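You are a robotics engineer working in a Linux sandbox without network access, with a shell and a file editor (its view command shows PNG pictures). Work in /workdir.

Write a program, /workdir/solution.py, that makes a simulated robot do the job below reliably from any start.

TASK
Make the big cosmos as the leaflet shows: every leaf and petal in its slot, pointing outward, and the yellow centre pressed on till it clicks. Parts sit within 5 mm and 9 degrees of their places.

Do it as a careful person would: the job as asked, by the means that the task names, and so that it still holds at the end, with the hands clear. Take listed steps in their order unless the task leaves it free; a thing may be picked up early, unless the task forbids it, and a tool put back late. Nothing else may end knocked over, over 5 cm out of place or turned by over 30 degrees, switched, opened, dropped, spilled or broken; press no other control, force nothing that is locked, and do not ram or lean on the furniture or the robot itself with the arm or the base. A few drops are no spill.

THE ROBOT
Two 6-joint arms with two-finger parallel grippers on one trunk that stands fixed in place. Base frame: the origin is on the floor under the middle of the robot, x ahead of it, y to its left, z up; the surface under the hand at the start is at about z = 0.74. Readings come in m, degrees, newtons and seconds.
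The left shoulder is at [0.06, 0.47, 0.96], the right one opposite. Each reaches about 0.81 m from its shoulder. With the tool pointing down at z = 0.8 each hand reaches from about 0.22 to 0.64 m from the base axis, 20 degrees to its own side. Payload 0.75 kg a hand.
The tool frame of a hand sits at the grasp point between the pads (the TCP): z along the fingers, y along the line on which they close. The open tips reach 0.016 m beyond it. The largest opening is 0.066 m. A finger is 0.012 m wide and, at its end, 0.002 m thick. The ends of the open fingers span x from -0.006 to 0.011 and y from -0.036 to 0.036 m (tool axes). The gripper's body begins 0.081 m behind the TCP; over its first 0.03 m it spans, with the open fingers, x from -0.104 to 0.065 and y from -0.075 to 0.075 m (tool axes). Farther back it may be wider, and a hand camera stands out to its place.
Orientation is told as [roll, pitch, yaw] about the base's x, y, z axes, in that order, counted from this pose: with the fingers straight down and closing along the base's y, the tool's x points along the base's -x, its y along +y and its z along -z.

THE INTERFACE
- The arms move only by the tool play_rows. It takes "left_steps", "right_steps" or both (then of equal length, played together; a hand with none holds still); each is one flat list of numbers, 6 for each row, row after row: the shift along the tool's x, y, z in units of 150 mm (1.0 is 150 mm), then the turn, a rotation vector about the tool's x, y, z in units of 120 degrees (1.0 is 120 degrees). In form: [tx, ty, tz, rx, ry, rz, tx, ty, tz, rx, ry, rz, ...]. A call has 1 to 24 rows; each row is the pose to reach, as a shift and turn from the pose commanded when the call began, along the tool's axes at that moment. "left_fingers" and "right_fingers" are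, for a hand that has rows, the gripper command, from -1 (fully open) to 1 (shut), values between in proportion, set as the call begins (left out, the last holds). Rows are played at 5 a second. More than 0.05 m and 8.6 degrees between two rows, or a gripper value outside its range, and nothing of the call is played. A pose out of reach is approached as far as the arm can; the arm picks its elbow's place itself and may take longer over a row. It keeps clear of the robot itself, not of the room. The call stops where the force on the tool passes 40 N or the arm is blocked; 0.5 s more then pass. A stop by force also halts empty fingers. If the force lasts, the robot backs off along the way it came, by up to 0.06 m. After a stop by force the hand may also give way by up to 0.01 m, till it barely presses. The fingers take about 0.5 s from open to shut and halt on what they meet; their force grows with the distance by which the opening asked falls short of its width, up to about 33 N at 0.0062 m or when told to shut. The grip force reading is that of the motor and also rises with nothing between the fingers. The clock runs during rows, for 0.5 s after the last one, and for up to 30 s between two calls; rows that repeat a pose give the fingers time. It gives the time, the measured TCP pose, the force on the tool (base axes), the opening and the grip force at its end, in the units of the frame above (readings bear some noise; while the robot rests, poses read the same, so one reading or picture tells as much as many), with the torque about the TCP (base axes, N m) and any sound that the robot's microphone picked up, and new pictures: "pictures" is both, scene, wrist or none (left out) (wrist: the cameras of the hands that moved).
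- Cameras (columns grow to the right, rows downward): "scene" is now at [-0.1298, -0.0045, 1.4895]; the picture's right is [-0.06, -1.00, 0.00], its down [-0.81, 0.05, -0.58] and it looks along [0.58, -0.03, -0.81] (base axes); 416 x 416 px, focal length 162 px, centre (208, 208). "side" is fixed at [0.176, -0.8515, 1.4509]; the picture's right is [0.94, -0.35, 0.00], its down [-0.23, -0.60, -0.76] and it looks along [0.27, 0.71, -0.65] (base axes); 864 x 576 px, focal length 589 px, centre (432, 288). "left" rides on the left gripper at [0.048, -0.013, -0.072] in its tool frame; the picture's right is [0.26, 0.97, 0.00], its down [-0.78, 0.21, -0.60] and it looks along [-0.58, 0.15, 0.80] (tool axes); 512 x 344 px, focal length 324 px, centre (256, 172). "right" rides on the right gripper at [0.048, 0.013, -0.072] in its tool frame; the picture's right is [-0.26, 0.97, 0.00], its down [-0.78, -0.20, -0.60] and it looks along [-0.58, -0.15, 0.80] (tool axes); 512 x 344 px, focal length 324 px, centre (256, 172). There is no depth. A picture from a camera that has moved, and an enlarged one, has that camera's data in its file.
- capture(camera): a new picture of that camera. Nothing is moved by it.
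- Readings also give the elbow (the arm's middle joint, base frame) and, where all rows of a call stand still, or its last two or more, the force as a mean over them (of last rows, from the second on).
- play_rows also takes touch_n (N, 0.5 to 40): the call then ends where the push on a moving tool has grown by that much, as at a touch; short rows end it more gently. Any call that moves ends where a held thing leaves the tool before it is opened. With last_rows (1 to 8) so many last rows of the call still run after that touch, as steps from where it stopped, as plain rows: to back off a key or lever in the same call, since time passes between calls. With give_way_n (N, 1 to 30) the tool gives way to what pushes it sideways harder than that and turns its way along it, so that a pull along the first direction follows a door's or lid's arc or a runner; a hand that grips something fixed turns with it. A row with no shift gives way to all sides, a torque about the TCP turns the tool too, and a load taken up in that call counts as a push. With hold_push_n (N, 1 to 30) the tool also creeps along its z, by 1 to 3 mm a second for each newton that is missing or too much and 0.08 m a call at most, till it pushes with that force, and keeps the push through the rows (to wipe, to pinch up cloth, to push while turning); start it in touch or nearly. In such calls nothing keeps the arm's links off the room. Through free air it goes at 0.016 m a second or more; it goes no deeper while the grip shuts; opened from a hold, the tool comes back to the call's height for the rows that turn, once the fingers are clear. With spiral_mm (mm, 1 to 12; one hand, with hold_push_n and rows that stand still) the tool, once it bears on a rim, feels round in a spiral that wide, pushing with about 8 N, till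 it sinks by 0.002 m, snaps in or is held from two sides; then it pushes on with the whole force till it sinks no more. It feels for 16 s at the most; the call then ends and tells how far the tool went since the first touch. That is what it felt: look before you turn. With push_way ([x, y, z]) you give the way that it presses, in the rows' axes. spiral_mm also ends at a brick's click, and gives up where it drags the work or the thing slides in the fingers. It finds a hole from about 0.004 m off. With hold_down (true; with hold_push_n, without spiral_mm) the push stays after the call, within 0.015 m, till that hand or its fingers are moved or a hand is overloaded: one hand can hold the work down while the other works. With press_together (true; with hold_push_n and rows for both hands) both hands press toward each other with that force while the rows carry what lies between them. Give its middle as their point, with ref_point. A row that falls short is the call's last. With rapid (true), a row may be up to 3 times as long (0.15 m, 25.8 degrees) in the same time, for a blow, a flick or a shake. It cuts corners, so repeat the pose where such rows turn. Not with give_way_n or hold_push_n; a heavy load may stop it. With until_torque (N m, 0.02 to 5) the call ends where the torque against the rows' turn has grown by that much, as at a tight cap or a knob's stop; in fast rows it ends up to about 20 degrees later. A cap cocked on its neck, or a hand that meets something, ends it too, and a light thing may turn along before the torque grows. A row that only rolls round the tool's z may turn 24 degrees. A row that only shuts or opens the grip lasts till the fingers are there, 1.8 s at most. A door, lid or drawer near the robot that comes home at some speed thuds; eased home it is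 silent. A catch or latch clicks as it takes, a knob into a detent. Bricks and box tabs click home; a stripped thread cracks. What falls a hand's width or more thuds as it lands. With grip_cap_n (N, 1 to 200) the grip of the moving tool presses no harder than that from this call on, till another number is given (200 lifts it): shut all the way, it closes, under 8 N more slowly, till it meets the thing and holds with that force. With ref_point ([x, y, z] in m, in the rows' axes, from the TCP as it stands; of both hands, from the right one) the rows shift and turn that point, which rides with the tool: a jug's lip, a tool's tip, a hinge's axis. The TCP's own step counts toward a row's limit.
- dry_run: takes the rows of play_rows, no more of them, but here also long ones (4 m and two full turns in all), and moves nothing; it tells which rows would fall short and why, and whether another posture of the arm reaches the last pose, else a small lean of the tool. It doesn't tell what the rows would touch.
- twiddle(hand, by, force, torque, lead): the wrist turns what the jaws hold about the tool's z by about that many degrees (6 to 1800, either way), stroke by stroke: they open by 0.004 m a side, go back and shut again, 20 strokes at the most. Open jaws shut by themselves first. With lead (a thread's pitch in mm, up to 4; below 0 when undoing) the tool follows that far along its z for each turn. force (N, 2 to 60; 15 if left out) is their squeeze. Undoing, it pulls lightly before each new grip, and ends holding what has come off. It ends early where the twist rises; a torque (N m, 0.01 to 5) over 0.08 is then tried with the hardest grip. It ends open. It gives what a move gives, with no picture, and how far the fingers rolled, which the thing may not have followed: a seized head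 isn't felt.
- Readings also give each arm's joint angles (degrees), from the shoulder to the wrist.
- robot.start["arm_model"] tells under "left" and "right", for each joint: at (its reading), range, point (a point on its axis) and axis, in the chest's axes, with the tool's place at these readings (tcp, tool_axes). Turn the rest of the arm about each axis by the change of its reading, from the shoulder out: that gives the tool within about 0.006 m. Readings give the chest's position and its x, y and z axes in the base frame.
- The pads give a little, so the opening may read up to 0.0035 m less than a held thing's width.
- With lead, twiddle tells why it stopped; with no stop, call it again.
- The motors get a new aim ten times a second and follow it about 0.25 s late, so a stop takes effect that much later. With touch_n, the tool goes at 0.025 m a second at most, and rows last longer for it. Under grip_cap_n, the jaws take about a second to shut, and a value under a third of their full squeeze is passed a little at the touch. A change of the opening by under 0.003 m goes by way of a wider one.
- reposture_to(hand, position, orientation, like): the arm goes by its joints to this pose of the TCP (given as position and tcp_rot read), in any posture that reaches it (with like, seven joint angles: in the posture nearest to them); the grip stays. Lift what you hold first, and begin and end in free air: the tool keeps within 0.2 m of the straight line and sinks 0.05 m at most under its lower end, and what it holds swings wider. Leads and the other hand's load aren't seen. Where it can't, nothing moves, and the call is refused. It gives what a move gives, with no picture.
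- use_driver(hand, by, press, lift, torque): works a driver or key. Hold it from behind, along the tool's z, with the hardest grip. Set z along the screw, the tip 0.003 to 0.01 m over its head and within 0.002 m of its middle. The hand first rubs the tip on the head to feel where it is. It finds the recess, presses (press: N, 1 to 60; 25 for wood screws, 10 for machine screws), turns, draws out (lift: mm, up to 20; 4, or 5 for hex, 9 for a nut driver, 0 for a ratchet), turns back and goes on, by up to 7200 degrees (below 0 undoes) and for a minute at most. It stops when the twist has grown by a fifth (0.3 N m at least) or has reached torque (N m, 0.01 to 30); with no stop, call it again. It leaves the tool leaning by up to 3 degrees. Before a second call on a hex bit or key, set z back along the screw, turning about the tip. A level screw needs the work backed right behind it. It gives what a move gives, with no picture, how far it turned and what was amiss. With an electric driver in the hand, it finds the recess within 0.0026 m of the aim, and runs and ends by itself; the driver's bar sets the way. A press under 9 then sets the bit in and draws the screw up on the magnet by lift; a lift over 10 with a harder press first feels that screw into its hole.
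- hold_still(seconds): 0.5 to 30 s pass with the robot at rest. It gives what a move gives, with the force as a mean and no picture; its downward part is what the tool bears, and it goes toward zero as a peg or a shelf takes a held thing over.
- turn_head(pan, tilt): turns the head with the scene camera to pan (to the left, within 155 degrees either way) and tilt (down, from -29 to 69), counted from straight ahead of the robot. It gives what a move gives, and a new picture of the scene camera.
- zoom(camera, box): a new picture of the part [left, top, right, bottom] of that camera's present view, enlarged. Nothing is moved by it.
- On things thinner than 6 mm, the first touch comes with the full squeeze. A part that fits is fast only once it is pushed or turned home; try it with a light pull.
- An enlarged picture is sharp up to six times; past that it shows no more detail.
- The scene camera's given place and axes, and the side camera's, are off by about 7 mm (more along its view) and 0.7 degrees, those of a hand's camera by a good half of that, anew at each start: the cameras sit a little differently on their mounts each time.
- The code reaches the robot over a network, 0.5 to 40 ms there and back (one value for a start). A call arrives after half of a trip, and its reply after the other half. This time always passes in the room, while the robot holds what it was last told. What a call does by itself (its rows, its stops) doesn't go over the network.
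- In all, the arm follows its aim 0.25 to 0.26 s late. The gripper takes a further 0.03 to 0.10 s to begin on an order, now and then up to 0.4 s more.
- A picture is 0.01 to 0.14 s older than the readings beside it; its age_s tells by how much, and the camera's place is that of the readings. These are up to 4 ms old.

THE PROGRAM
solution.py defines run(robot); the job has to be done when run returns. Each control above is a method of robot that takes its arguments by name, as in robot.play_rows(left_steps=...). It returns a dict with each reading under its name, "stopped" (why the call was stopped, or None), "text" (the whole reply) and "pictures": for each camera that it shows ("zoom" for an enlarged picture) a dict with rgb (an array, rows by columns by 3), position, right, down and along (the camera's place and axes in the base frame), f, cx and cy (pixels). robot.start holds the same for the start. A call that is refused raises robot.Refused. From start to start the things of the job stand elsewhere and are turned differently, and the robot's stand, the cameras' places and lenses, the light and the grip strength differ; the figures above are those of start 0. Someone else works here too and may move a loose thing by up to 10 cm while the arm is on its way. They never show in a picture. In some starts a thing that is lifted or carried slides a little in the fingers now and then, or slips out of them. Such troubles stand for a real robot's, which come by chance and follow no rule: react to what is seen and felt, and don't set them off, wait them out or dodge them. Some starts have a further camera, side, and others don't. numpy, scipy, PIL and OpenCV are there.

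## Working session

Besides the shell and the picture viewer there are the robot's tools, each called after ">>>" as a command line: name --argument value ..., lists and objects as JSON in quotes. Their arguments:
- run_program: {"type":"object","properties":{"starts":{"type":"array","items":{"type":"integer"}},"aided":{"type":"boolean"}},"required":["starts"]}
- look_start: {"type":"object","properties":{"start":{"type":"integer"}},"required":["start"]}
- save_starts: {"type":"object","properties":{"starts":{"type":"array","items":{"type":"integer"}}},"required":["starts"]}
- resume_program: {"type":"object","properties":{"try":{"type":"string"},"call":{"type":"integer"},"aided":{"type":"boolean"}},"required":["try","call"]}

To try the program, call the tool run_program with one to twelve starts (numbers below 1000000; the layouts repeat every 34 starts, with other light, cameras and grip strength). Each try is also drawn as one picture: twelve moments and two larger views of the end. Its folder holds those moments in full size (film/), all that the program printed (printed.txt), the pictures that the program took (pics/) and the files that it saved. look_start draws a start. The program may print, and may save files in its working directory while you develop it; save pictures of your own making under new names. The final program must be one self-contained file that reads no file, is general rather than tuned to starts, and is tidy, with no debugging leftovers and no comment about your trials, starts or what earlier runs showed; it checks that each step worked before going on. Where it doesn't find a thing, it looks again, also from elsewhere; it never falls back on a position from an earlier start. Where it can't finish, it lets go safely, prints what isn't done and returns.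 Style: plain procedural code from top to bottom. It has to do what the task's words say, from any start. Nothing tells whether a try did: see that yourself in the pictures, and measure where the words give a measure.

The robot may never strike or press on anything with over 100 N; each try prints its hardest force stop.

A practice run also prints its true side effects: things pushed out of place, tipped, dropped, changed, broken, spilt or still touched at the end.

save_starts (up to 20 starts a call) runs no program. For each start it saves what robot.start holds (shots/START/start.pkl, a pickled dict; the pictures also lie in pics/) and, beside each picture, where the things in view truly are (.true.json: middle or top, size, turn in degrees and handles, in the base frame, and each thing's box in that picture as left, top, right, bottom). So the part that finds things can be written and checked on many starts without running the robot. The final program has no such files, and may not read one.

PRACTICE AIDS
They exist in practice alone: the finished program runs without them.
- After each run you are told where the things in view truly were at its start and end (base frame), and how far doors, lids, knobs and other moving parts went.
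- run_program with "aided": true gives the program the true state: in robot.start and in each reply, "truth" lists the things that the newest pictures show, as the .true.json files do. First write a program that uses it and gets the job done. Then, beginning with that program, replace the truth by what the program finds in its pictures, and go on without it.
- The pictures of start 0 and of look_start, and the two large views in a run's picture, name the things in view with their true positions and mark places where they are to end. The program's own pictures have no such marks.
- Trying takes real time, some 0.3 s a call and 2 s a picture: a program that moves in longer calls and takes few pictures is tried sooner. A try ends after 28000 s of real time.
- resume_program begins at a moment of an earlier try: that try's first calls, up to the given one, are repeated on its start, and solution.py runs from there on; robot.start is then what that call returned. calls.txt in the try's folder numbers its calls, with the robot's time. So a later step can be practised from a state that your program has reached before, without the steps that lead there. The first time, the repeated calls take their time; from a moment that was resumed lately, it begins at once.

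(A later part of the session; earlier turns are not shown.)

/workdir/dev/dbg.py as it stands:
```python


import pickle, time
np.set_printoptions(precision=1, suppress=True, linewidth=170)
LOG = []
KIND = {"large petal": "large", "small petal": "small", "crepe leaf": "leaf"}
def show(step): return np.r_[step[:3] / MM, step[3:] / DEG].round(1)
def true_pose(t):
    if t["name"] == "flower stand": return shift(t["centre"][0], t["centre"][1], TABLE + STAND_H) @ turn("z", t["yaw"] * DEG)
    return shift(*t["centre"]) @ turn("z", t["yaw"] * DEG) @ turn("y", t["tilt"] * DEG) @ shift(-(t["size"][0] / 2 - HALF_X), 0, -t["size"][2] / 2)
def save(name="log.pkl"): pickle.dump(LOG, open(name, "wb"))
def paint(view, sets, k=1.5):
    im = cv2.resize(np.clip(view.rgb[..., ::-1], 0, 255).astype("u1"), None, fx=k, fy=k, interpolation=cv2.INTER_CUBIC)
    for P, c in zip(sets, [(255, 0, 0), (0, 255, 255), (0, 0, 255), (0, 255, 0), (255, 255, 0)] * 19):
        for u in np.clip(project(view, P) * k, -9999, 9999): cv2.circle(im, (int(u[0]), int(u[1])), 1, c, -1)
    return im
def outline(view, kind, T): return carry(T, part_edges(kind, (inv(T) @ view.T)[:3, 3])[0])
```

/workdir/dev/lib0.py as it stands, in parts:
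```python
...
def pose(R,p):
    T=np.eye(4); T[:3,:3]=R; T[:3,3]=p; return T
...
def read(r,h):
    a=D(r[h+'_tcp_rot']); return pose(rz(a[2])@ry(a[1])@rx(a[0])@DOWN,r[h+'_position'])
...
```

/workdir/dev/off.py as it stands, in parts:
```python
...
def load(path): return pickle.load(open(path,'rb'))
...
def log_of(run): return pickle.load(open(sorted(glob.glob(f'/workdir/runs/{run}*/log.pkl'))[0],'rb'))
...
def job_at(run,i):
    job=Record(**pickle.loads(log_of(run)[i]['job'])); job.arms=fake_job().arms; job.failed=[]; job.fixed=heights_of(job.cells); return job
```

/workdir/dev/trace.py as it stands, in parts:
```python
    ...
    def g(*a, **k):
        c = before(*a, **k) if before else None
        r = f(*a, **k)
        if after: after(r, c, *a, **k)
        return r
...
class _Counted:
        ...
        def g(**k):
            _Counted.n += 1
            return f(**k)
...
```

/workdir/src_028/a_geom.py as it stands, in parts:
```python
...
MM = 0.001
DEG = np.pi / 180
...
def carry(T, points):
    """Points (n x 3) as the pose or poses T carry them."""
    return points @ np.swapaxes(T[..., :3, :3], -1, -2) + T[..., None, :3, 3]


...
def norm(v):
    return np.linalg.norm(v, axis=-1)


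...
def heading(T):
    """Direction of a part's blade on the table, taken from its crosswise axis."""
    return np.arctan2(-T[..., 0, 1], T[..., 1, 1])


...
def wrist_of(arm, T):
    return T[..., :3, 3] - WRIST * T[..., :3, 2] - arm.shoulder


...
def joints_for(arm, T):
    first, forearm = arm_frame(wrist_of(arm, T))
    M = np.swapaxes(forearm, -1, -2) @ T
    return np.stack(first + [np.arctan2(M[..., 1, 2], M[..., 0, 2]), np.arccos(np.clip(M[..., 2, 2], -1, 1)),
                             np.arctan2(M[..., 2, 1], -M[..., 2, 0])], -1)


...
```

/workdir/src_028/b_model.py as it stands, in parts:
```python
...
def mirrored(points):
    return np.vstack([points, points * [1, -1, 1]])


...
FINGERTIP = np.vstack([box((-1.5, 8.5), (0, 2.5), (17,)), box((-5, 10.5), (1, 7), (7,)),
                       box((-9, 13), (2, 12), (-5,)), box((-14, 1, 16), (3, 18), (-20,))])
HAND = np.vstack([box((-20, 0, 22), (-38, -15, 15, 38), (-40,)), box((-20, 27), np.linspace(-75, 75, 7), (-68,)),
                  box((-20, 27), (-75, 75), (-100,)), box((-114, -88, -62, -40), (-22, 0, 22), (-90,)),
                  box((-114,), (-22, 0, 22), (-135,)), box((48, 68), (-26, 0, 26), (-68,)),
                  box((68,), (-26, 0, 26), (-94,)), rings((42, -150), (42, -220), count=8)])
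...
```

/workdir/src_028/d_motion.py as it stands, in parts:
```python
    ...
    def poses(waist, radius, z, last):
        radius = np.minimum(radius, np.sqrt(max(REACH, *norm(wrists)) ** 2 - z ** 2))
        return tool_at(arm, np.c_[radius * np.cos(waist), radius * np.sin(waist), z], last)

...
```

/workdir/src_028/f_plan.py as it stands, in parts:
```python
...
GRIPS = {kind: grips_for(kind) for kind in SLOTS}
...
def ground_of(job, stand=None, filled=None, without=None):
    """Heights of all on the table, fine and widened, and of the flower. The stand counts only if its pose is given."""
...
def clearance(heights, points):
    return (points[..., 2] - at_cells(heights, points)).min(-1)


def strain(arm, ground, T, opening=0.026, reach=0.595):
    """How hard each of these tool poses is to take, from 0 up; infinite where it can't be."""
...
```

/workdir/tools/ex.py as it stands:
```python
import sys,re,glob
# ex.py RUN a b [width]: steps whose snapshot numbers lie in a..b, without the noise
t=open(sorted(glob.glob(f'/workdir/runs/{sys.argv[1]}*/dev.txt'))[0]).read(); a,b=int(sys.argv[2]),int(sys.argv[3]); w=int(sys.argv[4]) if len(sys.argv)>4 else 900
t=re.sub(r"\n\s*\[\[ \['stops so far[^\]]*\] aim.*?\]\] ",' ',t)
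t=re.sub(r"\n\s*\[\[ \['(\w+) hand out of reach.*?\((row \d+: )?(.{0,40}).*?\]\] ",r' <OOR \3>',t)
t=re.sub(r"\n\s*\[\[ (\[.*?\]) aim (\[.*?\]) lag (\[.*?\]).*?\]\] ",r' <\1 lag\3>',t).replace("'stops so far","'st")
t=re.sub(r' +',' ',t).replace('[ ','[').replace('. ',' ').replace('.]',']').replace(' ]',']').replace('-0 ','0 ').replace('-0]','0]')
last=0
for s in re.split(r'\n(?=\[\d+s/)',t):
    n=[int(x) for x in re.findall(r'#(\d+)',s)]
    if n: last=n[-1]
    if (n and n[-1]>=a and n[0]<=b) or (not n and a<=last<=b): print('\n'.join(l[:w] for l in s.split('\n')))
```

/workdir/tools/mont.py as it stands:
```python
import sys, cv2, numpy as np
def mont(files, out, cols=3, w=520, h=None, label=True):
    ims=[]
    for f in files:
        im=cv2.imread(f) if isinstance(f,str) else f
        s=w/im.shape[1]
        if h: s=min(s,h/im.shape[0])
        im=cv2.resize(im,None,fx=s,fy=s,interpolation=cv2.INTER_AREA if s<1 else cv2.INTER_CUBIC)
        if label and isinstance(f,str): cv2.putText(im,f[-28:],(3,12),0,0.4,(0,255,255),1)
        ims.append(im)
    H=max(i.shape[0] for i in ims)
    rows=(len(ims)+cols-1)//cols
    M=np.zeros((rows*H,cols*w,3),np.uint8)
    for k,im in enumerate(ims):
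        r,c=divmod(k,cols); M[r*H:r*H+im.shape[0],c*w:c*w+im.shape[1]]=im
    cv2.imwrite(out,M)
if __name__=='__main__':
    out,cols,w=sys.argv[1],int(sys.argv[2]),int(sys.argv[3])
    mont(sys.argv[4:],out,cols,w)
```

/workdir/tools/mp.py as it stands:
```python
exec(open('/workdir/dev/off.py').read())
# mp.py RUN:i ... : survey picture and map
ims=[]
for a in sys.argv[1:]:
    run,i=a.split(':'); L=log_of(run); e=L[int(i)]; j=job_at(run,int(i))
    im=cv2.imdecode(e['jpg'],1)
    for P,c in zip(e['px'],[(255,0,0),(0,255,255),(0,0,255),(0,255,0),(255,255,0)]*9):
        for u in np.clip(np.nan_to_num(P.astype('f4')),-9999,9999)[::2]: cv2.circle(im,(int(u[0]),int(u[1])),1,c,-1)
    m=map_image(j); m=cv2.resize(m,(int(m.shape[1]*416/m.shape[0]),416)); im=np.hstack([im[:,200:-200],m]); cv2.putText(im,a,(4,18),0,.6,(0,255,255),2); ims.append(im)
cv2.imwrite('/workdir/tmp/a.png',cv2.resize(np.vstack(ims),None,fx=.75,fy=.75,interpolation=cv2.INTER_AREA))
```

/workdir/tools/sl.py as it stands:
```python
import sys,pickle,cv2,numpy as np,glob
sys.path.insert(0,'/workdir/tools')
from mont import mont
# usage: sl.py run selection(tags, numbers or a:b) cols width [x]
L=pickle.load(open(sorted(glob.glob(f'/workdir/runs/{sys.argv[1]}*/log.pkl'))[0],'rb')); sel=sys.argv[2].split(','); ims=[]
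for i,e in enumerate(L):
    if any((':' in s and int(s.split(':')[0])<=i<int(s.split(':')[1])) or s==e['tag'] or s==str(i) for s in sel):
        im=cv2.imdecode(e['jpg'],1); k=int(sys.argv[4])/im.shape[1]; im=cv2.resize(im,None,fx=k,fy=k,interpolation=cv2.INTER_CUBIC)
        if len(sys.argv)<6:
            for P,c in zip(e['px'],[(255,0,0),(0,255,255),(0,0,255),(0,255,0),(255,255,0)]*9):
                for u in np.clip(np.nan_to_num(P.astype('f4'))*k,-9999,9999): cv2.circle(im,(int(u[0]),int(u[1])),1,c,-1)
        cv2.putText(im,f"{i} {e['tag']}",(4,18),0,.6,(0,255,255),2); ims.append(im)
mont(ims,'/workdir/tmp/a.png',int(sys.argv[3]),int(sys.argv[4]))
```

View /workdir/tmp/a.png

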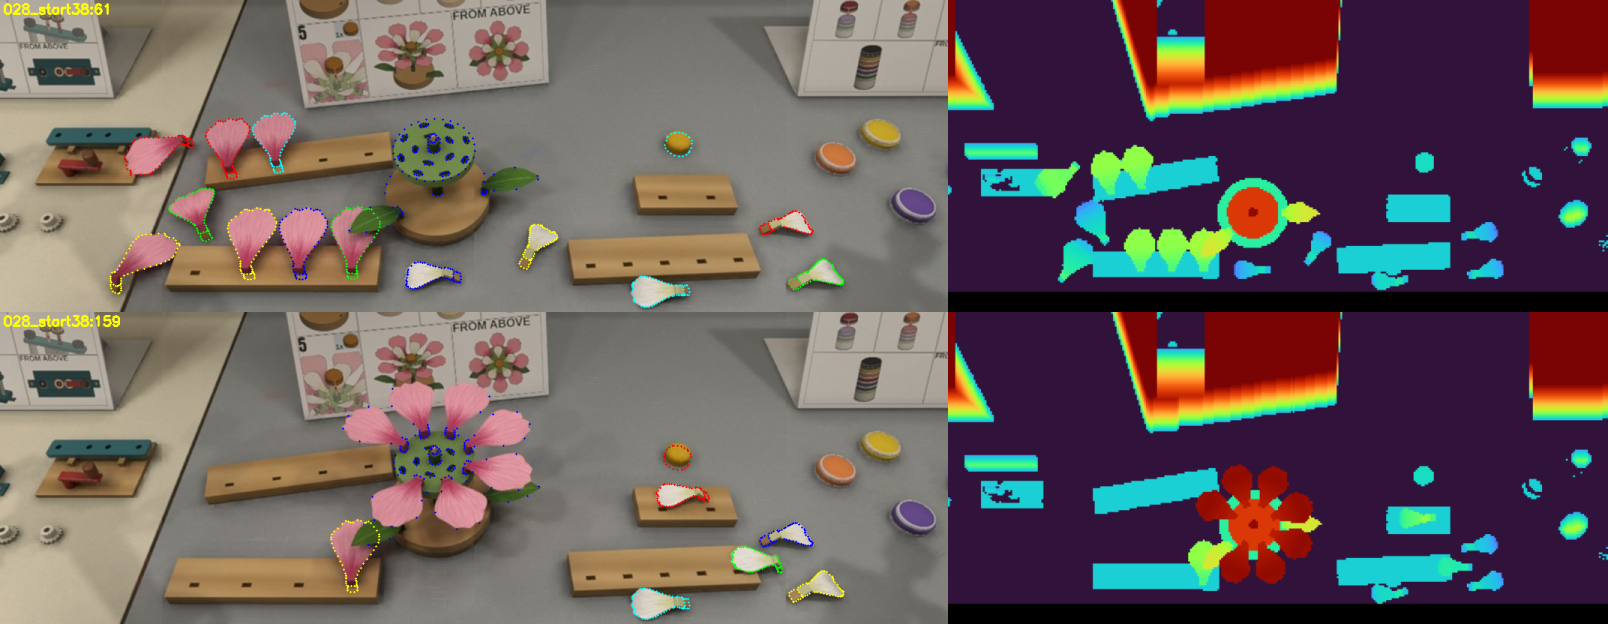

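```bash
cd /workdir; python tools/ex.py 028_start35 150 330 200 | grep -v "PUSH" | sed -E 's/ (sm|la|ce|le)[0-9]\.[0-9]+//g' | cut -c1-190; L=$(python - <<'E'
exec(open('/workdir/dev/off.py').read())
L=log_of('028_start35'); s=[i for i,e in enumerate(L) if e['tag']=='survey']; print(s[-1])
L=log_of('028_start40'); s=[i for i,e in enumerate(L) if e['tag']=='survey']; print(s[-1])
E
); set -- $L; python tools/mp.py 028_start35:$1 028_start40:$2
```

```text
[1235s/774] INSERT large 2 w0.544 held #143 0.97 d [-0.5 0 0.8 -0.4] stand #144 0.86 [1.1 -0.5 3.6 0.1] tw[3.2 -0.8 0.3] held #145 1.0 d [-0.1 0.1 0.3 -0.1] stand #147 0.9 [-0.7 -0.1 0.5 -0.
[1267s/796] TAKE left large [544 441] up[-28 -15 94] grip4 -14[-2.4 0 20] askew0 cost0.25 w0.497 see #151 [0.65] [5 1 -5 2 -3 1] fol #152 0.95 [-4 -3 2 -4 -10 -6] @516
[1277s/805] TAKE left large [551 436] up[-45 0 89] grip4 -14[-2.4 0 20] askew0 cost-0.09 w0.448 see #153 [0.91] [2 6 -10 0 0 0] fol #154 0.96 [0 -2 0 0 0 0] fol #155 0.97 [0 0 0 0 0 0] at [-
[1298s/821] INSERT large 7 w0.540 held #157 0.97 d [0.5 -0.2 -0.7 0.3] stand #158 0.84 [-1.6 0.5 -4.3 0] tw[2.4 -0.3 0.4] held #159 0.98 d [-0.2 0.2 0.5 -0.2] stand #161 0.8 [0.5 -0.7 -0.3 0
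[1336s/844] TAKE left large [283 382] up[-6 2 99] grip0 -0[-5.5 0 18] askew0 cost1.63 w0.255 see #165 [0.64, 0.49] [-1 -9 11 -2 -2 0] fol #166 0.95 [-3 4 -3 0 1 0] fol #167 0.97 [0 0 0 0 0 0
[1360s/864] SET DOWN risk0.0 <["stopped in row 5 (left hand): the force on the tool changed by as much as was asked; the commanded pose now lies on the row's line, as far along as the tool g
[1388s/878] TAKE left large [350 300] up[-26 0 96] grip4 -14[-2.4 0 20] askew0 cost0.10 w0.348 see #169 [0.99] [-1 0 5 -1 -1 0] fol #170 0.98 [1 2 0 0 0 0] fol #171 0.98 [0 0 0 0 0 0] at [-0
[1409s/895] INSERT large 0 w0.542 held #173 0.94 d [0.4 -0.1 -0.9 0.6] stand #174 0.8 [0.6 -0.3 0 -0.1] tw[2.3 -1 0.2] held #175 0.98 d [-0.3 0 0.7 -0.3] stand #177 0.82 [-0.5 0 0.7 0] 
[1464s/917] TAKE left large [675 604] up[25 0 -96] grip29 120f[-2.6 0 10.9] askew0 cost5.43 w0.522 see #181 [0.96] [-4 -7 -1 -1 0 0] fol #182 0.94 [-1 5 -2 -1 1 0] fol #183 0.83 [0 0 0 0 -1 
[1495s/945] SET DOWN risk3.5 [500 250 741] 60
[1539s/968] SURVEY #185 stand [409 77] 90 @631
[1553s/968] SLIDE to [332 61] -33 stand #186 0.84 [0.2 -0.4 2 0.2] tw[2.6 -0.6 0.2] stand #187 0.78 [-0.2 0.1 -1.6 -0.2] tw[2.5 -0.9 0.2] at [0.1 0.3 -0.5] shut15.4 
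[1614s/1012] SURVEY #188 stand [335 65] -34 @651
[1620s/1012] TAKE left large [476 238] up[26 -13 -95] grip21 -140f[1.6 0 16.9] askew0 cost2.44 w0.469 see #189 [0.81] [2 -4 4 6 8 10] @654
[1636s/1029] TAKE left large [470 237] up[19 3 -98] grip21 -140f[1.6 0 16.9] askew0 cost2.26 w0.450 see #190 [0.55] [9 -9 3 6 4 2] 
 !! the large part was lost from sight [0.55] {'stand': 0.93, 'part': 0.31, 'track': 2.28} #191
[1667s/1050] SURVEY #192 stand [335 65] -34 @666
[1673s/1050] TAKE left large [479 238] up[32 -5 -94] grip22 -165[0.6 0 16.3] askew0 cost5.32 w0.469 see #193 [0.91] [4 -3 10 2 1 13] fol #194 0.75 [2 -4 0 5 0 -2] fol #195 0.77 [1 5 -2 -3 1 
[1702s/1076] SET DOWN risk3.1 <['heard: thud'] lag[0 -0.1 0.1 -0.7 -0.2 0.9]>[475 275 741] -60
[1742s/1100] SURVEY #197 stand [335 65] -34 @692
[1745s/1100] TAKE left large [474 275] up[-45 0 89] grip4 -14[-2.4 0 20] askew0 cost0.11 w0.508 see #198 [1.0] [37 -95 -25 146 82 0] @694
[1760s/1114] TAKE left large [535 166] up[25 0 -96] grip24 170[-0.4 0 15.1] askew0 cost5.14 w0.580 see #199 [1.0] [-13 -5 -10 0 0 0] fol #200 0.75 [-1 0 -1 0 0 0] fol #201 0.79 [0 0 -1 0 0 0
 !! something is in the left hand's way [1.0] {'stand': 0.94, 'part': 0.79, 'track': 2.28} #202at [3 -0.7 5.7] 
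[1801s/1137] SURVEY #203 stand [335 65] -34 @713
[1820s/1137] TAKE right small [360 -120] up[-52 10 84] grip14 -78[2.5 0 18.4] askew0 cost1.66 w0.525 see #204 [0.99] [1 3 4 -1 2 1] fol #205 0.25 [1 -5 -5 -1 0 0] fol #206 0.77 [-1 0 -1 0 0 
[1863s/1182] SET DOWN risk0.0 <["stopped in row 5 (right hand): the force on the tool changed by as much as was asked; the commanded pose now lies on the row's line, as far along as the tool
[1896s/1204] TAKE left large [547 169] up[25 0 -96] grip25 170f[-0.4 0 15.1] askew0 cost5.98 w0.582 see #209 [0.82] [-18 -3 2 1 2 0] fol #210 0.45 [0 -3 6 0 -1 0] fol #211 0.57 [0 0 0 0 0 0]
[1926s/1230] SET DOWN risk3.5 <[] lag[-0.5 2.2 -0.5 -0.6 0 -1.1]> <['heard: thud'] lag[0 0.2 0 -0.2 0.1 -0.3]>[475 350 741] 30
[1967s/1260] SURVEY #213 stand [338 65] -32 @770
[1967s/1260] SLIDE to [415 68] -78 stand #214 0.83 [6.8 11.4 1.1 0.1] tw[2.9 -0.7 0.3] stand #215 0.74 [-0.1 -2.4 2.7 0] tw[3.6 -0.6 0.2] at [0.2 0.3 -0.4] shut15.4 
[2024s/1300] SURVEY #216 stand [413 70] -78 @791
[2026s/1300] TAKE left large [541 364] up[31 21 -92] grip24 170[-0.4 0 15.1] askew0 cost5.32 w0.545 see #217 [0.83] [13 4 4 1 5 3] fol #218 0.81 [-2 1 -5 1 -1 0] fol #219 0.88 [0 0 -1 0 0 0]
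[2052s/1325] SET DOWN risk3.5 [475 300 741] -60
[2095s/1351] SURVEY #221 stand [413 70] -78 @819
[2098s/1351] TAKE left large [477 258] up[29 -92 -23] grip52 77f[56.8 -15.4 43.2] askew0 cost4.60 w0.335 see #222 [0.85] [32 20 -47 26 -46 -10] @821
[2111s/1364] TAKE left large [464 247] up[39 -29 -86] grip50 77[56.8 -15.4 43.2] askew20 cost4.99 w0.282 see #223 [0.84] [24 25 -5 -81 102 -11] @823
[2121s/1371] TAKE left large [468 248] up[-49 -52 68] grip2 -7[-3.8 0 19.2] askew0 cost0.44 w0.325 see #224 [0.85] [28 25 -32 -1 0 0] 
 !! the large part was lost from sight [0.85] {'stand': 0.94, 'part': 0.21, 'track': 2.09} #225
[2152s/1396] SURVEY #226 stand [413 70] -78 @835
[2155s/1396] TAKE left large [477 259] up[30 -91 -24] grip52 77f[56.8 -15.4 43.2] askew0 cost5.19 w0.336 see #227 [0.87] [22 24 0 -66 48 -8] @837
[2169s/1409] TAKE left large [468 248] up[-56 -52 64] grip4 -14[-2.4 0 20] askew0 cost0.54 w0.333 see #228 [0.85] [28 24 -32 3 2 0] 
 !! the large part was lost from sight [0.85] {'stand': 0.94, 'part': 0.14, 'track': 2.08} #229
[2201s/1436] SURVEY #230 stand [413 70] -78 @849
[2213s/1436] SLIDE to [436 69] -179 stand #231 0.84 [1.7 5.2 8.2 0.1] tw[2.6 -0.3 0.3] stand #232 0.82 [-0.8 2.5 -5.9 0.1] tw[3 -0.1 0.2] at [0.3 0.7 -0.9] shut15.5 
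[2267s/1482] SURVEY #233 stand [434 71] -179 @870
[2278s/1482] TAKE left large [479 257] up[31 -37 -87] grip26 145[-1.5 0 13] askew0 cost5.85 w0.479 see #234 [0.76] [12 12 -8 6 8 8] fol #235 0.9 [5 -7 1 -2 -1 2] fol #236 0.88 [1 0 1 -1 -1 1
[2305s/1516] SET DOWN risk3.9 [475 450 741] -90
[2330s/1536] SURVEY #239 stand [434 71] -179 @897
[2330s/1536] SLIDE to [447 129] -132 stand #240 0.87 [-4.5 8.3 1 0.2] tw[2.6 -0.3 0.4] stand #241 0.83 [0.6 -2.8 5.1 -0.6] tw[3.2 -0.7 0.5] at [0.6 -0.2 -0.3] shut15.4 
[2368s/1570] SURVEY #242 stand [442 129] -130 @918
[2369s/1570] TAKE left large [453 377] up[29 -2 -95] grip25 170f[-0.4 0 15.1] askew0 cost5.41 w0.411 see #243 [0.78] [16 12 -15 -2 0 0] fol #244 0.44 [-3 -2 0 1 -1 0] fol #245 0.55 [0 0 -1 0
[2388s/1590] SET DOWN risk3.5 <['heard: thud'] lag[0.5 0.2 -0.1 0.2 -0.5 0.6]>[475 450 741] -90
[2409s/1607] SURVEY #247 stand [442 129] -130 @942
[2410s/1607] TAKE left large [485 373] up[29 -2 -95] grip25 170f[-0.4 0 15.1] askew0 cost5.36 w0.447 see #248 [0.73] [-9 -2 6 -2 5 1] fol #249 0.82 [0 -4 7 1 -7 -1] fol #250 0.34 [0 1 0 0 0 
[2431s/1629] SET DOWN risk3.5 <['heard: thud'] lag[0.2 -0.1 -0.1 0.1 -0.2 0.1]>[475 450 741] -90
[2454s/1646] SURVEY #253 stand [442 129] -130 @968
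[2455s/1646] TAKE left large [465 475] up[-46 -17 86] grip6 -24[-2 0 20] askew0 cost0.04 w0.448 see #254 [0.99] [-3 0 2 -2 0 0] fol #255 0.95 [1 -2 2 1 0 0] fol #256 0.92 [0 0 0 0 0 0] at [1
[2474s/1668] INSERT large 1 w0.495 held #258 0.89 d [1 0.5 1.4 2.2] stand #259 0.72 [-2.1 3.6 5.9 -0.2] tw[3.5 -0.3 0] held #260 0.9 d [-1 0.2 0.6 0.2] stand #262 0.69 [0.4 0.2 0.5 -0.1] 
[2503s/1684] SLIDE to [413 68] 149 stand #266 0.79 [-3.4 2.5 -6.2 0.5] tw[2.9 -0.6 0.3] stand #267 0.73 [0.4 -2 2.9 -0.1] tw[3.4 -0.6 0.2] at [-0.2 -0.9 0] shut15.7 
[2543s/1720] SURVEY #268 stand [411 68] 150 @1019
[2549s/1720] SLIDE to [417 86] 35 stand #269 0.85 [-3.6 3.6 8.4 0.2] tw[2.9 -0.3 0.2] stand #270 0.78 [-1.9 0.6 -4.5 0.1] tw[2.8 -0.1 0.2] at [0.1 0.6 0.1] shut15.2 
[2591s/1759] SURVEY #271 stand [419 91] 36 @1039
[2597s/1759] SLIDE to [475 119] -8 stand #272 0.89 [-3 2.3 8.1 0.1] tw[2.6 -0.3 0.5] stand #273 0.79 [-2.5 2.6 -6.3 -0.2] tw[2.7 -0.1 0.5] at [0.1 0.5 -0.5] shut15.4 
[2635s/1796] SURVEY #274 stand [472 121] -9 @1060
[2643s/1796] SLIDE to [501 163] -66 stand #275 0.77 [-3.5 2.6 3.4 0] tw[2.4 -0.8 0.7] stand #276 0.74 [-0.4 0.4 0.4 0] tw[2.7 -0.6 0.7] at [0.1 0.2 -0.3] shut15.5 
[2685s/1833] SURVEY #277 stand [500 165] -67 @1079
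[2694s/1833] SLIDE to [428 75] -77 stand #278 0.78 [-3.8 2.2 3.6 0] tw[2.4 -0.6 0.6] stand #279 0.76 [0 -0.1 -0.4 -0.1] tw[2.6 -0.9 0.6] at [0.4 -0.5 0.4] shut15.5 
[2742s/1873] SURVEY #280 stand [427 73] -76 @1100
[2750s/1873] SLIDE to [484 76] -175 stand #281 0.84 [-3.4 2.3 8 0.1] tw[2.4 -0.3 0.5] stand #282 0.79 [-2 2.7 -6.2 0] tw[2.6 0 0.6] at [1.1 0.4 -0.6] shut15.7 
[2808s/1917] SURVEY #283 stand [482 76] -167 @1121
[2818s/1917] SLIDE to [506 122] 135 stand #284 0.76 [-4.5 4.4 3.1 -0.1] tw[3.1 -0.1 0.5] stand #285 0.72 [0.4 -0.1 0 0.2] tw[3.2 -0.2 0.5] at [0 -0.6 0.9] shut15.5 
[2873s/1961] SURVEY #286 stand [505 122] 146 @1142
[2885s/1961] SLIDE to [448 135] 95 stand #287 0.92 [-3.6 5.7 0.2 0.1] tw[2.9 -0.5 0.5] stand #288 0.75 [0.2 -2.3 4 -0.3] tw[3.4 -0.4 0.5] at [1.5 0.1 0.4] shut15.5 
[2939s/2011] SURVEY #289 stand [448 138] 106
[2939s/2011] END 
```

View /workdir/tmp/a.png

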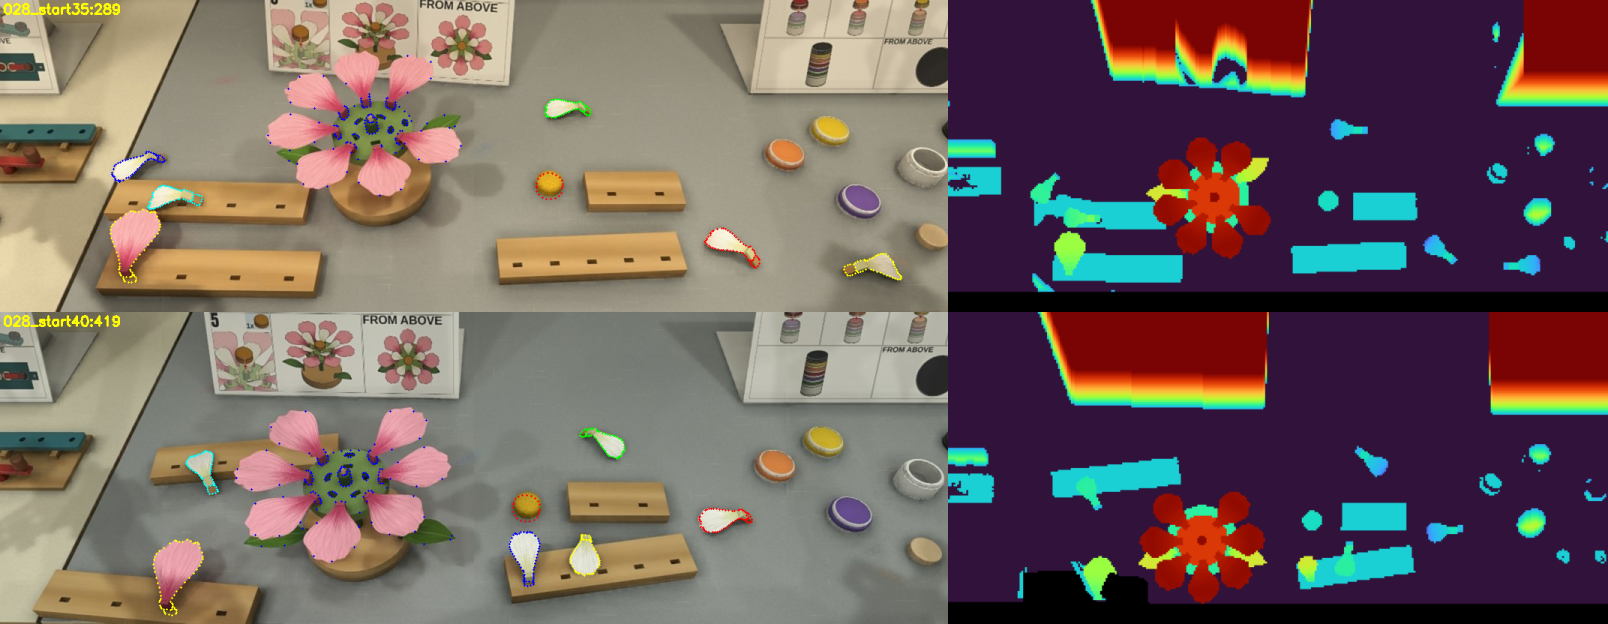

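```bash
cd /workdir; cat > tmp/t1.py <<'E'
exec(open('/workdir/dev/off.py').read())
for run,i in (('028_start35',289),('028_start40',419)):
    j=job_at(run,i); p=[p for p in j.parts if p.kind=='large'][0]; arm=j.arms[0]; g=ground_of(j,j.stand,without=p)
    print(run,p.pose[:3,3]/MM,p.pose[2,:3]*100,heading(p.pose)/DEG)
    for k in range(14):
        T=p.pose@GRIPS['large'].poses[k]
        tips=carry(T,mirrored(FINGERTIP+[0,.013,0]))
        print(k,round(norm(wrist_of(arm,T)),3),joints_for(arm,T)/DEG,'tips',round(clearance(g.fine,tips)/MM),'hand',round(clearance(g.wide,carry(T,HAND))/MM),strain(arm,g,T[None]))
import pickle
s=pickle.load(open('/workdir/shots/1/start.pkl','rb')); print([(x.get('range')) for x in s['arm_model']['left']['joints']] if 'joints' in s['arm_model']['left'] else s['arm_model']['left'])
E
python tmp/t1.py; python - <<'E'
import re,glob
w=sorted((float(m[2]),m[1],d.split('/')[-2]) for d in glob.glob('/workdir/runs/02[5-8]*/dev.txt') for m in re.finditer(r'TAKE \w+ (\w+ \[.*?\]).*? w(0\.\d+)',open(d).read()))
print(w[:12])
E
```

```text
028_start35 [282.6 455.  746. ] [-6.   3.1 99.8] -0.5447586679019112
0 0.236 [ -5.5   8.1 145.3   3.   30.2  -7.6] tips 4 hand 59 [inf]
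1 0.23 [ -5.6   7.2 146.7   3.   29.7 172.2] tips 3 hand -43 [inf]
2 0.212 [ -6.1   4.8 150.2   5.8  21.6 -10.8] tips 5 hand 60 [inf]
3 0.205 [ -6.3   4.1 151.6   6.   21.  168.8] tips 5 hand -56 [inf]
4 0.187 [ -6.8   2.4 155.2  13.7  12.4 -19.2] tips 5 hand 55 [inf]
5 0.181 [ -7.    2.  156.6  14.9  11.5 159.3] tips 5 hand -71 [inf]
6 0.151 [  -8.2    1.5  162.4  133.2    6.  -139.9] tips 4 hand 50 [inf]
7 0.144 [ -8.5   1.7 163.7 141.3   7.1  31.6] tips 4 hand -96 [inf]
8 0.117 [ -10.1    5.5  169.   164.8   25.3 -173.6] tips 3 hand -92 [inf]
9 0.111 [-10.6   7.  170.1 165.7  27.8   5. ] tips 3 hand -122 [inf]
10 0.085 [-14.6  27.1 175.1 167.9  66.1 176.1] tips 1 hand -122 [inf]
11 0.083 [-15.4  31.4 175.5 167.7  70.6  -5.3] tips 2 hand -161 [inf]
12 0.091 [-22.8  61.3 173.9 158.8 110.3 161.8] tips 0 hand -153 [inf]
13 0.095 [-24.4  65.  173.3 157.  112.6 -20.8] tips 0 hand -200 [inf]
028_start40 [254.5 391.3 746. ] [-5.7 -1.5 99.8] -5.538307941175899
0 0.221 [-20.3   6.2 148.5  -3.5  28.3 -11.7] tips 4 hand 59 [inf]
1 0.214 [-20.8   5.4 149.8  -3.6  27.8 168. ] tips 4 hand -44 [inf]
2 0.197 [-22.2   3.  153.2   0.8  20.  -17.4] tips 5 hand 62 [inf]
3 0.191 [-22.8   2.3 154.5   0.9  19.4 161.9] tips 5 hand -56 [inf]
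4 0.174 [-24.6   0.7 158.   14.   11.2 -32.6] tips 7 hand -57 [inf]
5 0.167 [-25.3   0.4 159.2  15.8  10.4 144.8] tips 7 hand -71 [inf]
6 0.139 [ -29.5    0.3  164.7  119.5    8.7 -142.6] tips 8 hand -98 [inf]
7 0.133 [-30.6   0.6 165.8 125.5   9.7  30.2] tips 8 hand -96 [inf]
8 0.109 [ -36.8    5.2  170.5  146.    27.1 -177. ] tips 8 hand -114 [inf]
9 0.104 [-38.5   7.  171.4 146.9  29.3   0.1] tips 8 hand -122 [inf]
10 0.086 [-53.2  27.  174.9 144.2  61.4 160.7] tips 2 hand -140 [inf]
11 0.086 [-56.   30.8 175.  143.3  63.8 -22.9] tips 2 hand -161 [inf]
12 0.1 [-76.5  54.1 172.2 125.5  81.3 135.4] tips 1 hand -167 [inf]
13 0.104 [-79.7  56.8 171.4 123.7  80.4 -47.4] tips 1 hand -200 [inf]
{'at': [42.36, 14.56, 0.0, 84.43, 0.01, 82.01, 42.13], 'range': [[-175.0, 175.0], [-104.0, 70.0], [0.0, 0.0], [2.0, 178.0], [-175.0, 175.0], [-105.0, 126.0], [-175.0, 175.0]], 'point': [[0.06, 0.47, -0.048], [0.06, 0.47, 0.0], [0.06, 0.47, 0.0], [0.1583, 0.3803, 0.2754], [0.3043, 0.2472, 0.2441], [0.3773, 0.1807, 0.2285], [0.3759, 0.1819, 0.1238]], 'axis': [[0.0, 0.0, -1.0], [0.6738, 0.7389, 0.0], [0.0, 0.0, 0.0], [0.6738, 0.7389, 0.0], [-0.7298, 0.6655, 0.1562], [0.6738, 0.7389, -0.0001], [0.013, -0.0117, 0.9998]], 'slides': [False, False, False, False, False, False, False], 'tcp': [0.3747, 0.183, 0.0288], 'tool_axes': [[-0.9999, 0.0032, 0.0123], [0.0033, 0.9999, 0.0117], [-0.0122, 0.0117, -0.9999]]}
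[(0.24, 'large [288. 365.]', '028_start34'), (0.241, 'large [299. 465.]', '027_start14'), (0.241, 'leaf [ 354. -563.]', '025_start8'), (0.241, 'small [ 306. -369.]', '026_start9'), (0.242, 'large [291. 362.]', '026_start1'), (0.242, 'leaf [ 354. -563.]', '025_start8'), (0.242, 'leaf [ 360. -564.]', '025_start8'), (0.242, 'small [ 303. -503.]', '028_start34'), (0.243, 'large [300. 450.]', '027_start14'), (0.243, 'small [ 347. -300.]', '027_start11'), (0.244, 'large [311. 512.]', '028_start36'), (0.244, 'leaf [ 356. -563.]', '025_start8')]
```

```bash
cd /workdir; python tools/ex.py 028_start40 27 100 420 | sed -E 's/ (sm|la|ce)[0-9]\.[0-9]+//g' | cut -c1-420; python tools/sl.py 028_start40 43,46,47,51,55,56,58,60,62,63,64,96 4 400
```

```text
[325s/190] TAKE right leaf [667 -90] up[-54 1 84] grip4 -14[-2.4 0 20] askew30 cost3.02 w0.586 see #27 [0.89] [4 5 2 2 1 1] fol #28 0.9 [-1 0 0 -1 0 0] fol #29 0.91 [0 1 0 0 0 0] 
 !! something is in the right hand's way [0.89] {'stand': 0.99, 'part': 0.91, 'track': 2.53} #30at [2.1 1.7 5.6] 
[388s/228] SURVEY #31 stand [473 128] 165 le0.93 @127
[392s/228] TAKE right leaf [668 -91] up[-52 1 84] grip2 -7[-3.8 0 19.2] askew30 cost3.52 w0.583 see #32 [0.97] [2 2 2 3 0 2] fol #33 0.89 [-1 -1 0 -1 0 0] fol #34 0.91 [0 1 0 0 0 0] at [1 -1.3 0.7] shut11.1 held #35 0.68 -8[-4.6 -0.3 14.1] d [0 0.6 -3.6 2] @143
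[428s/260] SET DOWN risk0.0 [550 -100 742] 150 @152
[458s/281] TAKE left leaf [550 -100] up[-55 0 82] grip55 12f[33 0 37] askew0 cost0.28 w0.568 see #36 [0.97] [1 0 7 -1 0 0] fol #37 0.92 [-6 -7 1 0 0 0] fol #38 0.93 [0 0 0 0 0 0] fol #39 0.62 [1 1 0 0 0 0] at [-0.4 0.4 -0.2] shut39.3 held #40 0.88 12f[33.2 -0.5 35.8] d [-1.2 -0.9 -1 -0.2] @169
[496s/312] INSERT leaf 0 w0.399 held #41 0.86 d [0 0 -0.1 -0.1] stand #42 0.93 [5 3.9 3.5 0] tw[-3.8 -0.5 -2.7] held #43 0.88 d [0 0 0.1 0.1] stand #45 0.88 [-0.6 -2.8 -1.4 -0.1] held #46 0.88 d [0 0 0 0] stand #47 0.76 [1.3 -1.1 -1 0.2] 
 PUSH from [0.8 0.5 11] sunk [3.9 -0.8 -1.5] 1x held #48 0.91 d [-4.2 0.3 -2.3 -4.9] => False [0.1 -0.9 1.5] held #49 0.91 d [-1.2 0 -0.7 -1.4] stand #51 0.86 [0.1 0.4 -1.4 0] held #52 0.91 d [-0.1 0 0 -0.1] stand #53 0.8 [0.6 1.5 -0.8 0.1] 
 PUSH from [-0.2 0.9 8.8] sunk [1.5 0.2 0.9] 7x held #54 0.89 d [-3.2 0.2 -2.2 -3.9] held #55 0.89 d [-7.9 0.4 -6.8 -10.6] => False [-7.5 0 3.5] 
[538s/337] SET DOWN risk0.0 <[] lag[0.3 2.2 -0.1 0.6 -0.4 -1.2]>
 !! the left arm was stopped: stopped in row 2 (left hand): the force on the tool passed its limit at 40 N (the readings are from after the stop); the commanded pose is now the measured one [0.97] {'stand': 0.8, 'part': 0.38, 'track': 1.72} #56
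[603s/353] SURVEY #57 stand [475 126] 165 @208
[603s/353] SET DOWN risk0.0 
 !! the left arm was stopped: stopped in row 2 (left hand): the force on the tool passed its limit at 40 N (the readings are from after the stop); the commanded pose is now the measured one [0.76] {'stand': 0.99, 'part': 0.25, 'track': 2.5} #58
[657s/381] SURVEY #59 stand [475 126] 165 @217
[657s/381] SET DOWN risk0.0 
 !! the left arm was stopped: stopped in row 2 (left hand): the held thing left the tool; the commanded pose is now the measured one [0.78] {'stand': 0.99, 'part': 0.32, 'track': 2.5} #60
[711s/409] SURVEY #61 stand [475 126] 165 le0.96 @228
[723s/409] TAKE left leaf [336 187] up[-11 -6 99] grip6 -24[-2 0 20] askew0 cost1.15 w0.335 see #62 [0.86] [14 14 -9 -23 35 -5] @230
[742s/432] TAKE left leaf [320 180] up[-43 -61 66] grip9 -34f[-1.5 0 20] askew0 cost1.07 w0.344 see #63 [0.87] [15 6 -20 1 10 1] 
 !! the leaf part was lost from sight [0.87] {'stand': 0.99, 'part': 0.25, 'track': 2.49} #64
[801s/453] SURVEY #65 stand [475 126] 165 le0.88 @242
[829s/453] TAKE left leaf [335 186] up[-19 -14 97] grip6 -24[-2 0 20] askew0 cost1.48 w0.343 see #66 [0.89] [13 12 -1 -18 36 -1] @244
[848s/479] TAKE left leaf [321 180] up[-55 -58 59] grip10 -48[-0.2 0 19.5] askew0 cost1.37 w0.323 see #67 [0.91] [20 10 0 -8 7 1] 
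 !! the leaf part was lost from sight [0.91] {'stand': 0.99, 'part': 0.15, 'track': 2.48} #68
[891s/500] SURVEY #69 stand [475 126] 165 le0.85 @256
[895s/500] TAKE left leaf [337 187] up[-13 -6 98] grip6 -24[-2 0 20] askew0 cost1.84 w0.337 see #70 [0.85] [13 14 -8 -25 36 -5] @258
[910s/517] TAKE left leaf [320 180] up[-43 -64 62] grip8 -34[-1.5 0 20] askew0 cost1.73 w0.353 see #71 [0.91] [20 10 -21 -1 4 0] 
 !! the leaf part was lost from sight [0.91] {'stand': 0.99, 'part': 0.21, 'track': 2.48} #72
[950s/540] SURVEY #73 stand [475 126] 165 le0.79 @270
[953s/540] TAKE left leaf [337 187] up[-11 -4 99] grip6 -24[-2 0 20] askew0 cost2.21 w0.336 see #74 [0.87] [14 13 -4 -24 40 -3] @272
[968s/556] TAKE left leaf [319 179] up[-49 -62 60] grip7 -24f[-2 0 20] askew0 cost1.97 w0.391 see #75 [0.84] [17 2 3 4 17 4] @274
[980s/562] TAKE left leaf [319 176] up[-70 -58 40] grip12 -62[1.2 0 19] askew0 cost2.28 w0.311 see #76 [0.89] [17 11 -2 -4 -2 1] 
 !! the leaf part was lost from sight [0.89] {'stand': 0.99, 'part': 0.19, 'track': 2.48} #77
[1030s/584] SURVEY #78 stand [475 126] 165 le0.67 @286
[1034s/584] TAKE left leaf [336 187] up[-12 -6 98] grip6 -24[-2 0 20] askew0 cost2.94 w0.335 see #79 [0.9] [14 12 -2 -20 40 -1] @288
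[1048s/602] TAKE left leaf [319 179] up[-53 -58 60] grip11 -48f[-0.2 0 19.5] askew0 cost2.67 w0.312 see #80 [0.86] [14 7 -23 -2 4 0] 
 !! the leaf part was lost from sight [0.86] {'stand': 0.99, 'part': 0.18, 'track': 2.48} #81
[1095s/622] SURVEY #82 stand [475 126] 165 le0.61 @300
[1097s/622] TAKE left leaf [337 187] up[-11 -6 99] grip6 -24[-2 0 20] askew0 cost3.32 w0.334 see #83 [0.85] [13 14 -8 -23 36 -5] @302
[1115s/641] TAKE left leaf [320 180] up[-44 -62 63] grip6 -24[-2 0 20] askew12 cost3.16 w0.361 see #84 [0.87] [19 12 -29 -1 0 0] 
 !! the leaf part was lost from sight [0.87] {'stand': 0.99, 'part': 0.2, 'track': 2.48} #85
[1158s/661] SURVEY #86 stand [475 126] 165 le0.54 @313
[1159s/661] TAKE left leaf [335 186] up[-14 -12 98] grip5 -14f[-2.4 0 20] askew12 cost3.92 w0.360 see #87 [0.84] [17 7 -7 -26 38 -6] @316
[1177s/684] TAKE left leaf [319 180] up[-44 -70 55] grip5 -14f[-2.4 0 20] askew12 cost3.75 w0.396 see #88 [0.9] [15 4 -15 9 8 2] fol #89 0.19 [-2 8 -24 -12 -17 1] 
 !! the leaf part was lost from sight [0.9] {'stand': 0.99, 'part': 0.35, 'track': 2.48} #90
[1221s/718] SURVEY #91 stand [475 126] 165 le0.47 @332
[1223s/718] TAKE left leaf [337 186] up[-3 -6 99] grip4 -14[-2.4 0 20] askew0 cost3.97 w0.349 see #92 [0.9] [16 13 -2 -19 44 -2] @334
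[1234s/731] TAKE left leaf [315 179] up[-49 -60 61] grip13 -62f[1.2 0 19] askew12 cost3.87 w0.279 see #93 [0.84] [16 11 -37 -3 -3 -2] 
 !! the leaf part was lost from sight [0.84] {'stand': 0.99, 'part': 0.28, 'track': 2.49} #94
[1269s/752] SURVEY #95 stand [475 126] 165 le0.42 @347
[1271s/752] TAKE left leaf [336 187] up[-13 -7 98] grip4 -14[-2.4 0 20] askew0 cost4.62 w0.371 see #96 [0.74] [10 11 -8 -7 0 -6] 
 !! the leaf part was lost from sight [0.74] {'stand': 0.99, 'part': 0.19, 'track': 2.48} #97
[1305s/777] SURVEY #98 stand [475 126] 165 @358
[1305s/777] SLIDE to [442 42] 114 stand #99 0.94 [-1.8 0.8 -2 0.1] tw[-4.1 -0.4 -2.2] stand #100 0.93 [2.6 -1.5 5.8 -0.4] tw[-4 -0.2 -2.2] at [1 1 0.1] shut15.5 
```

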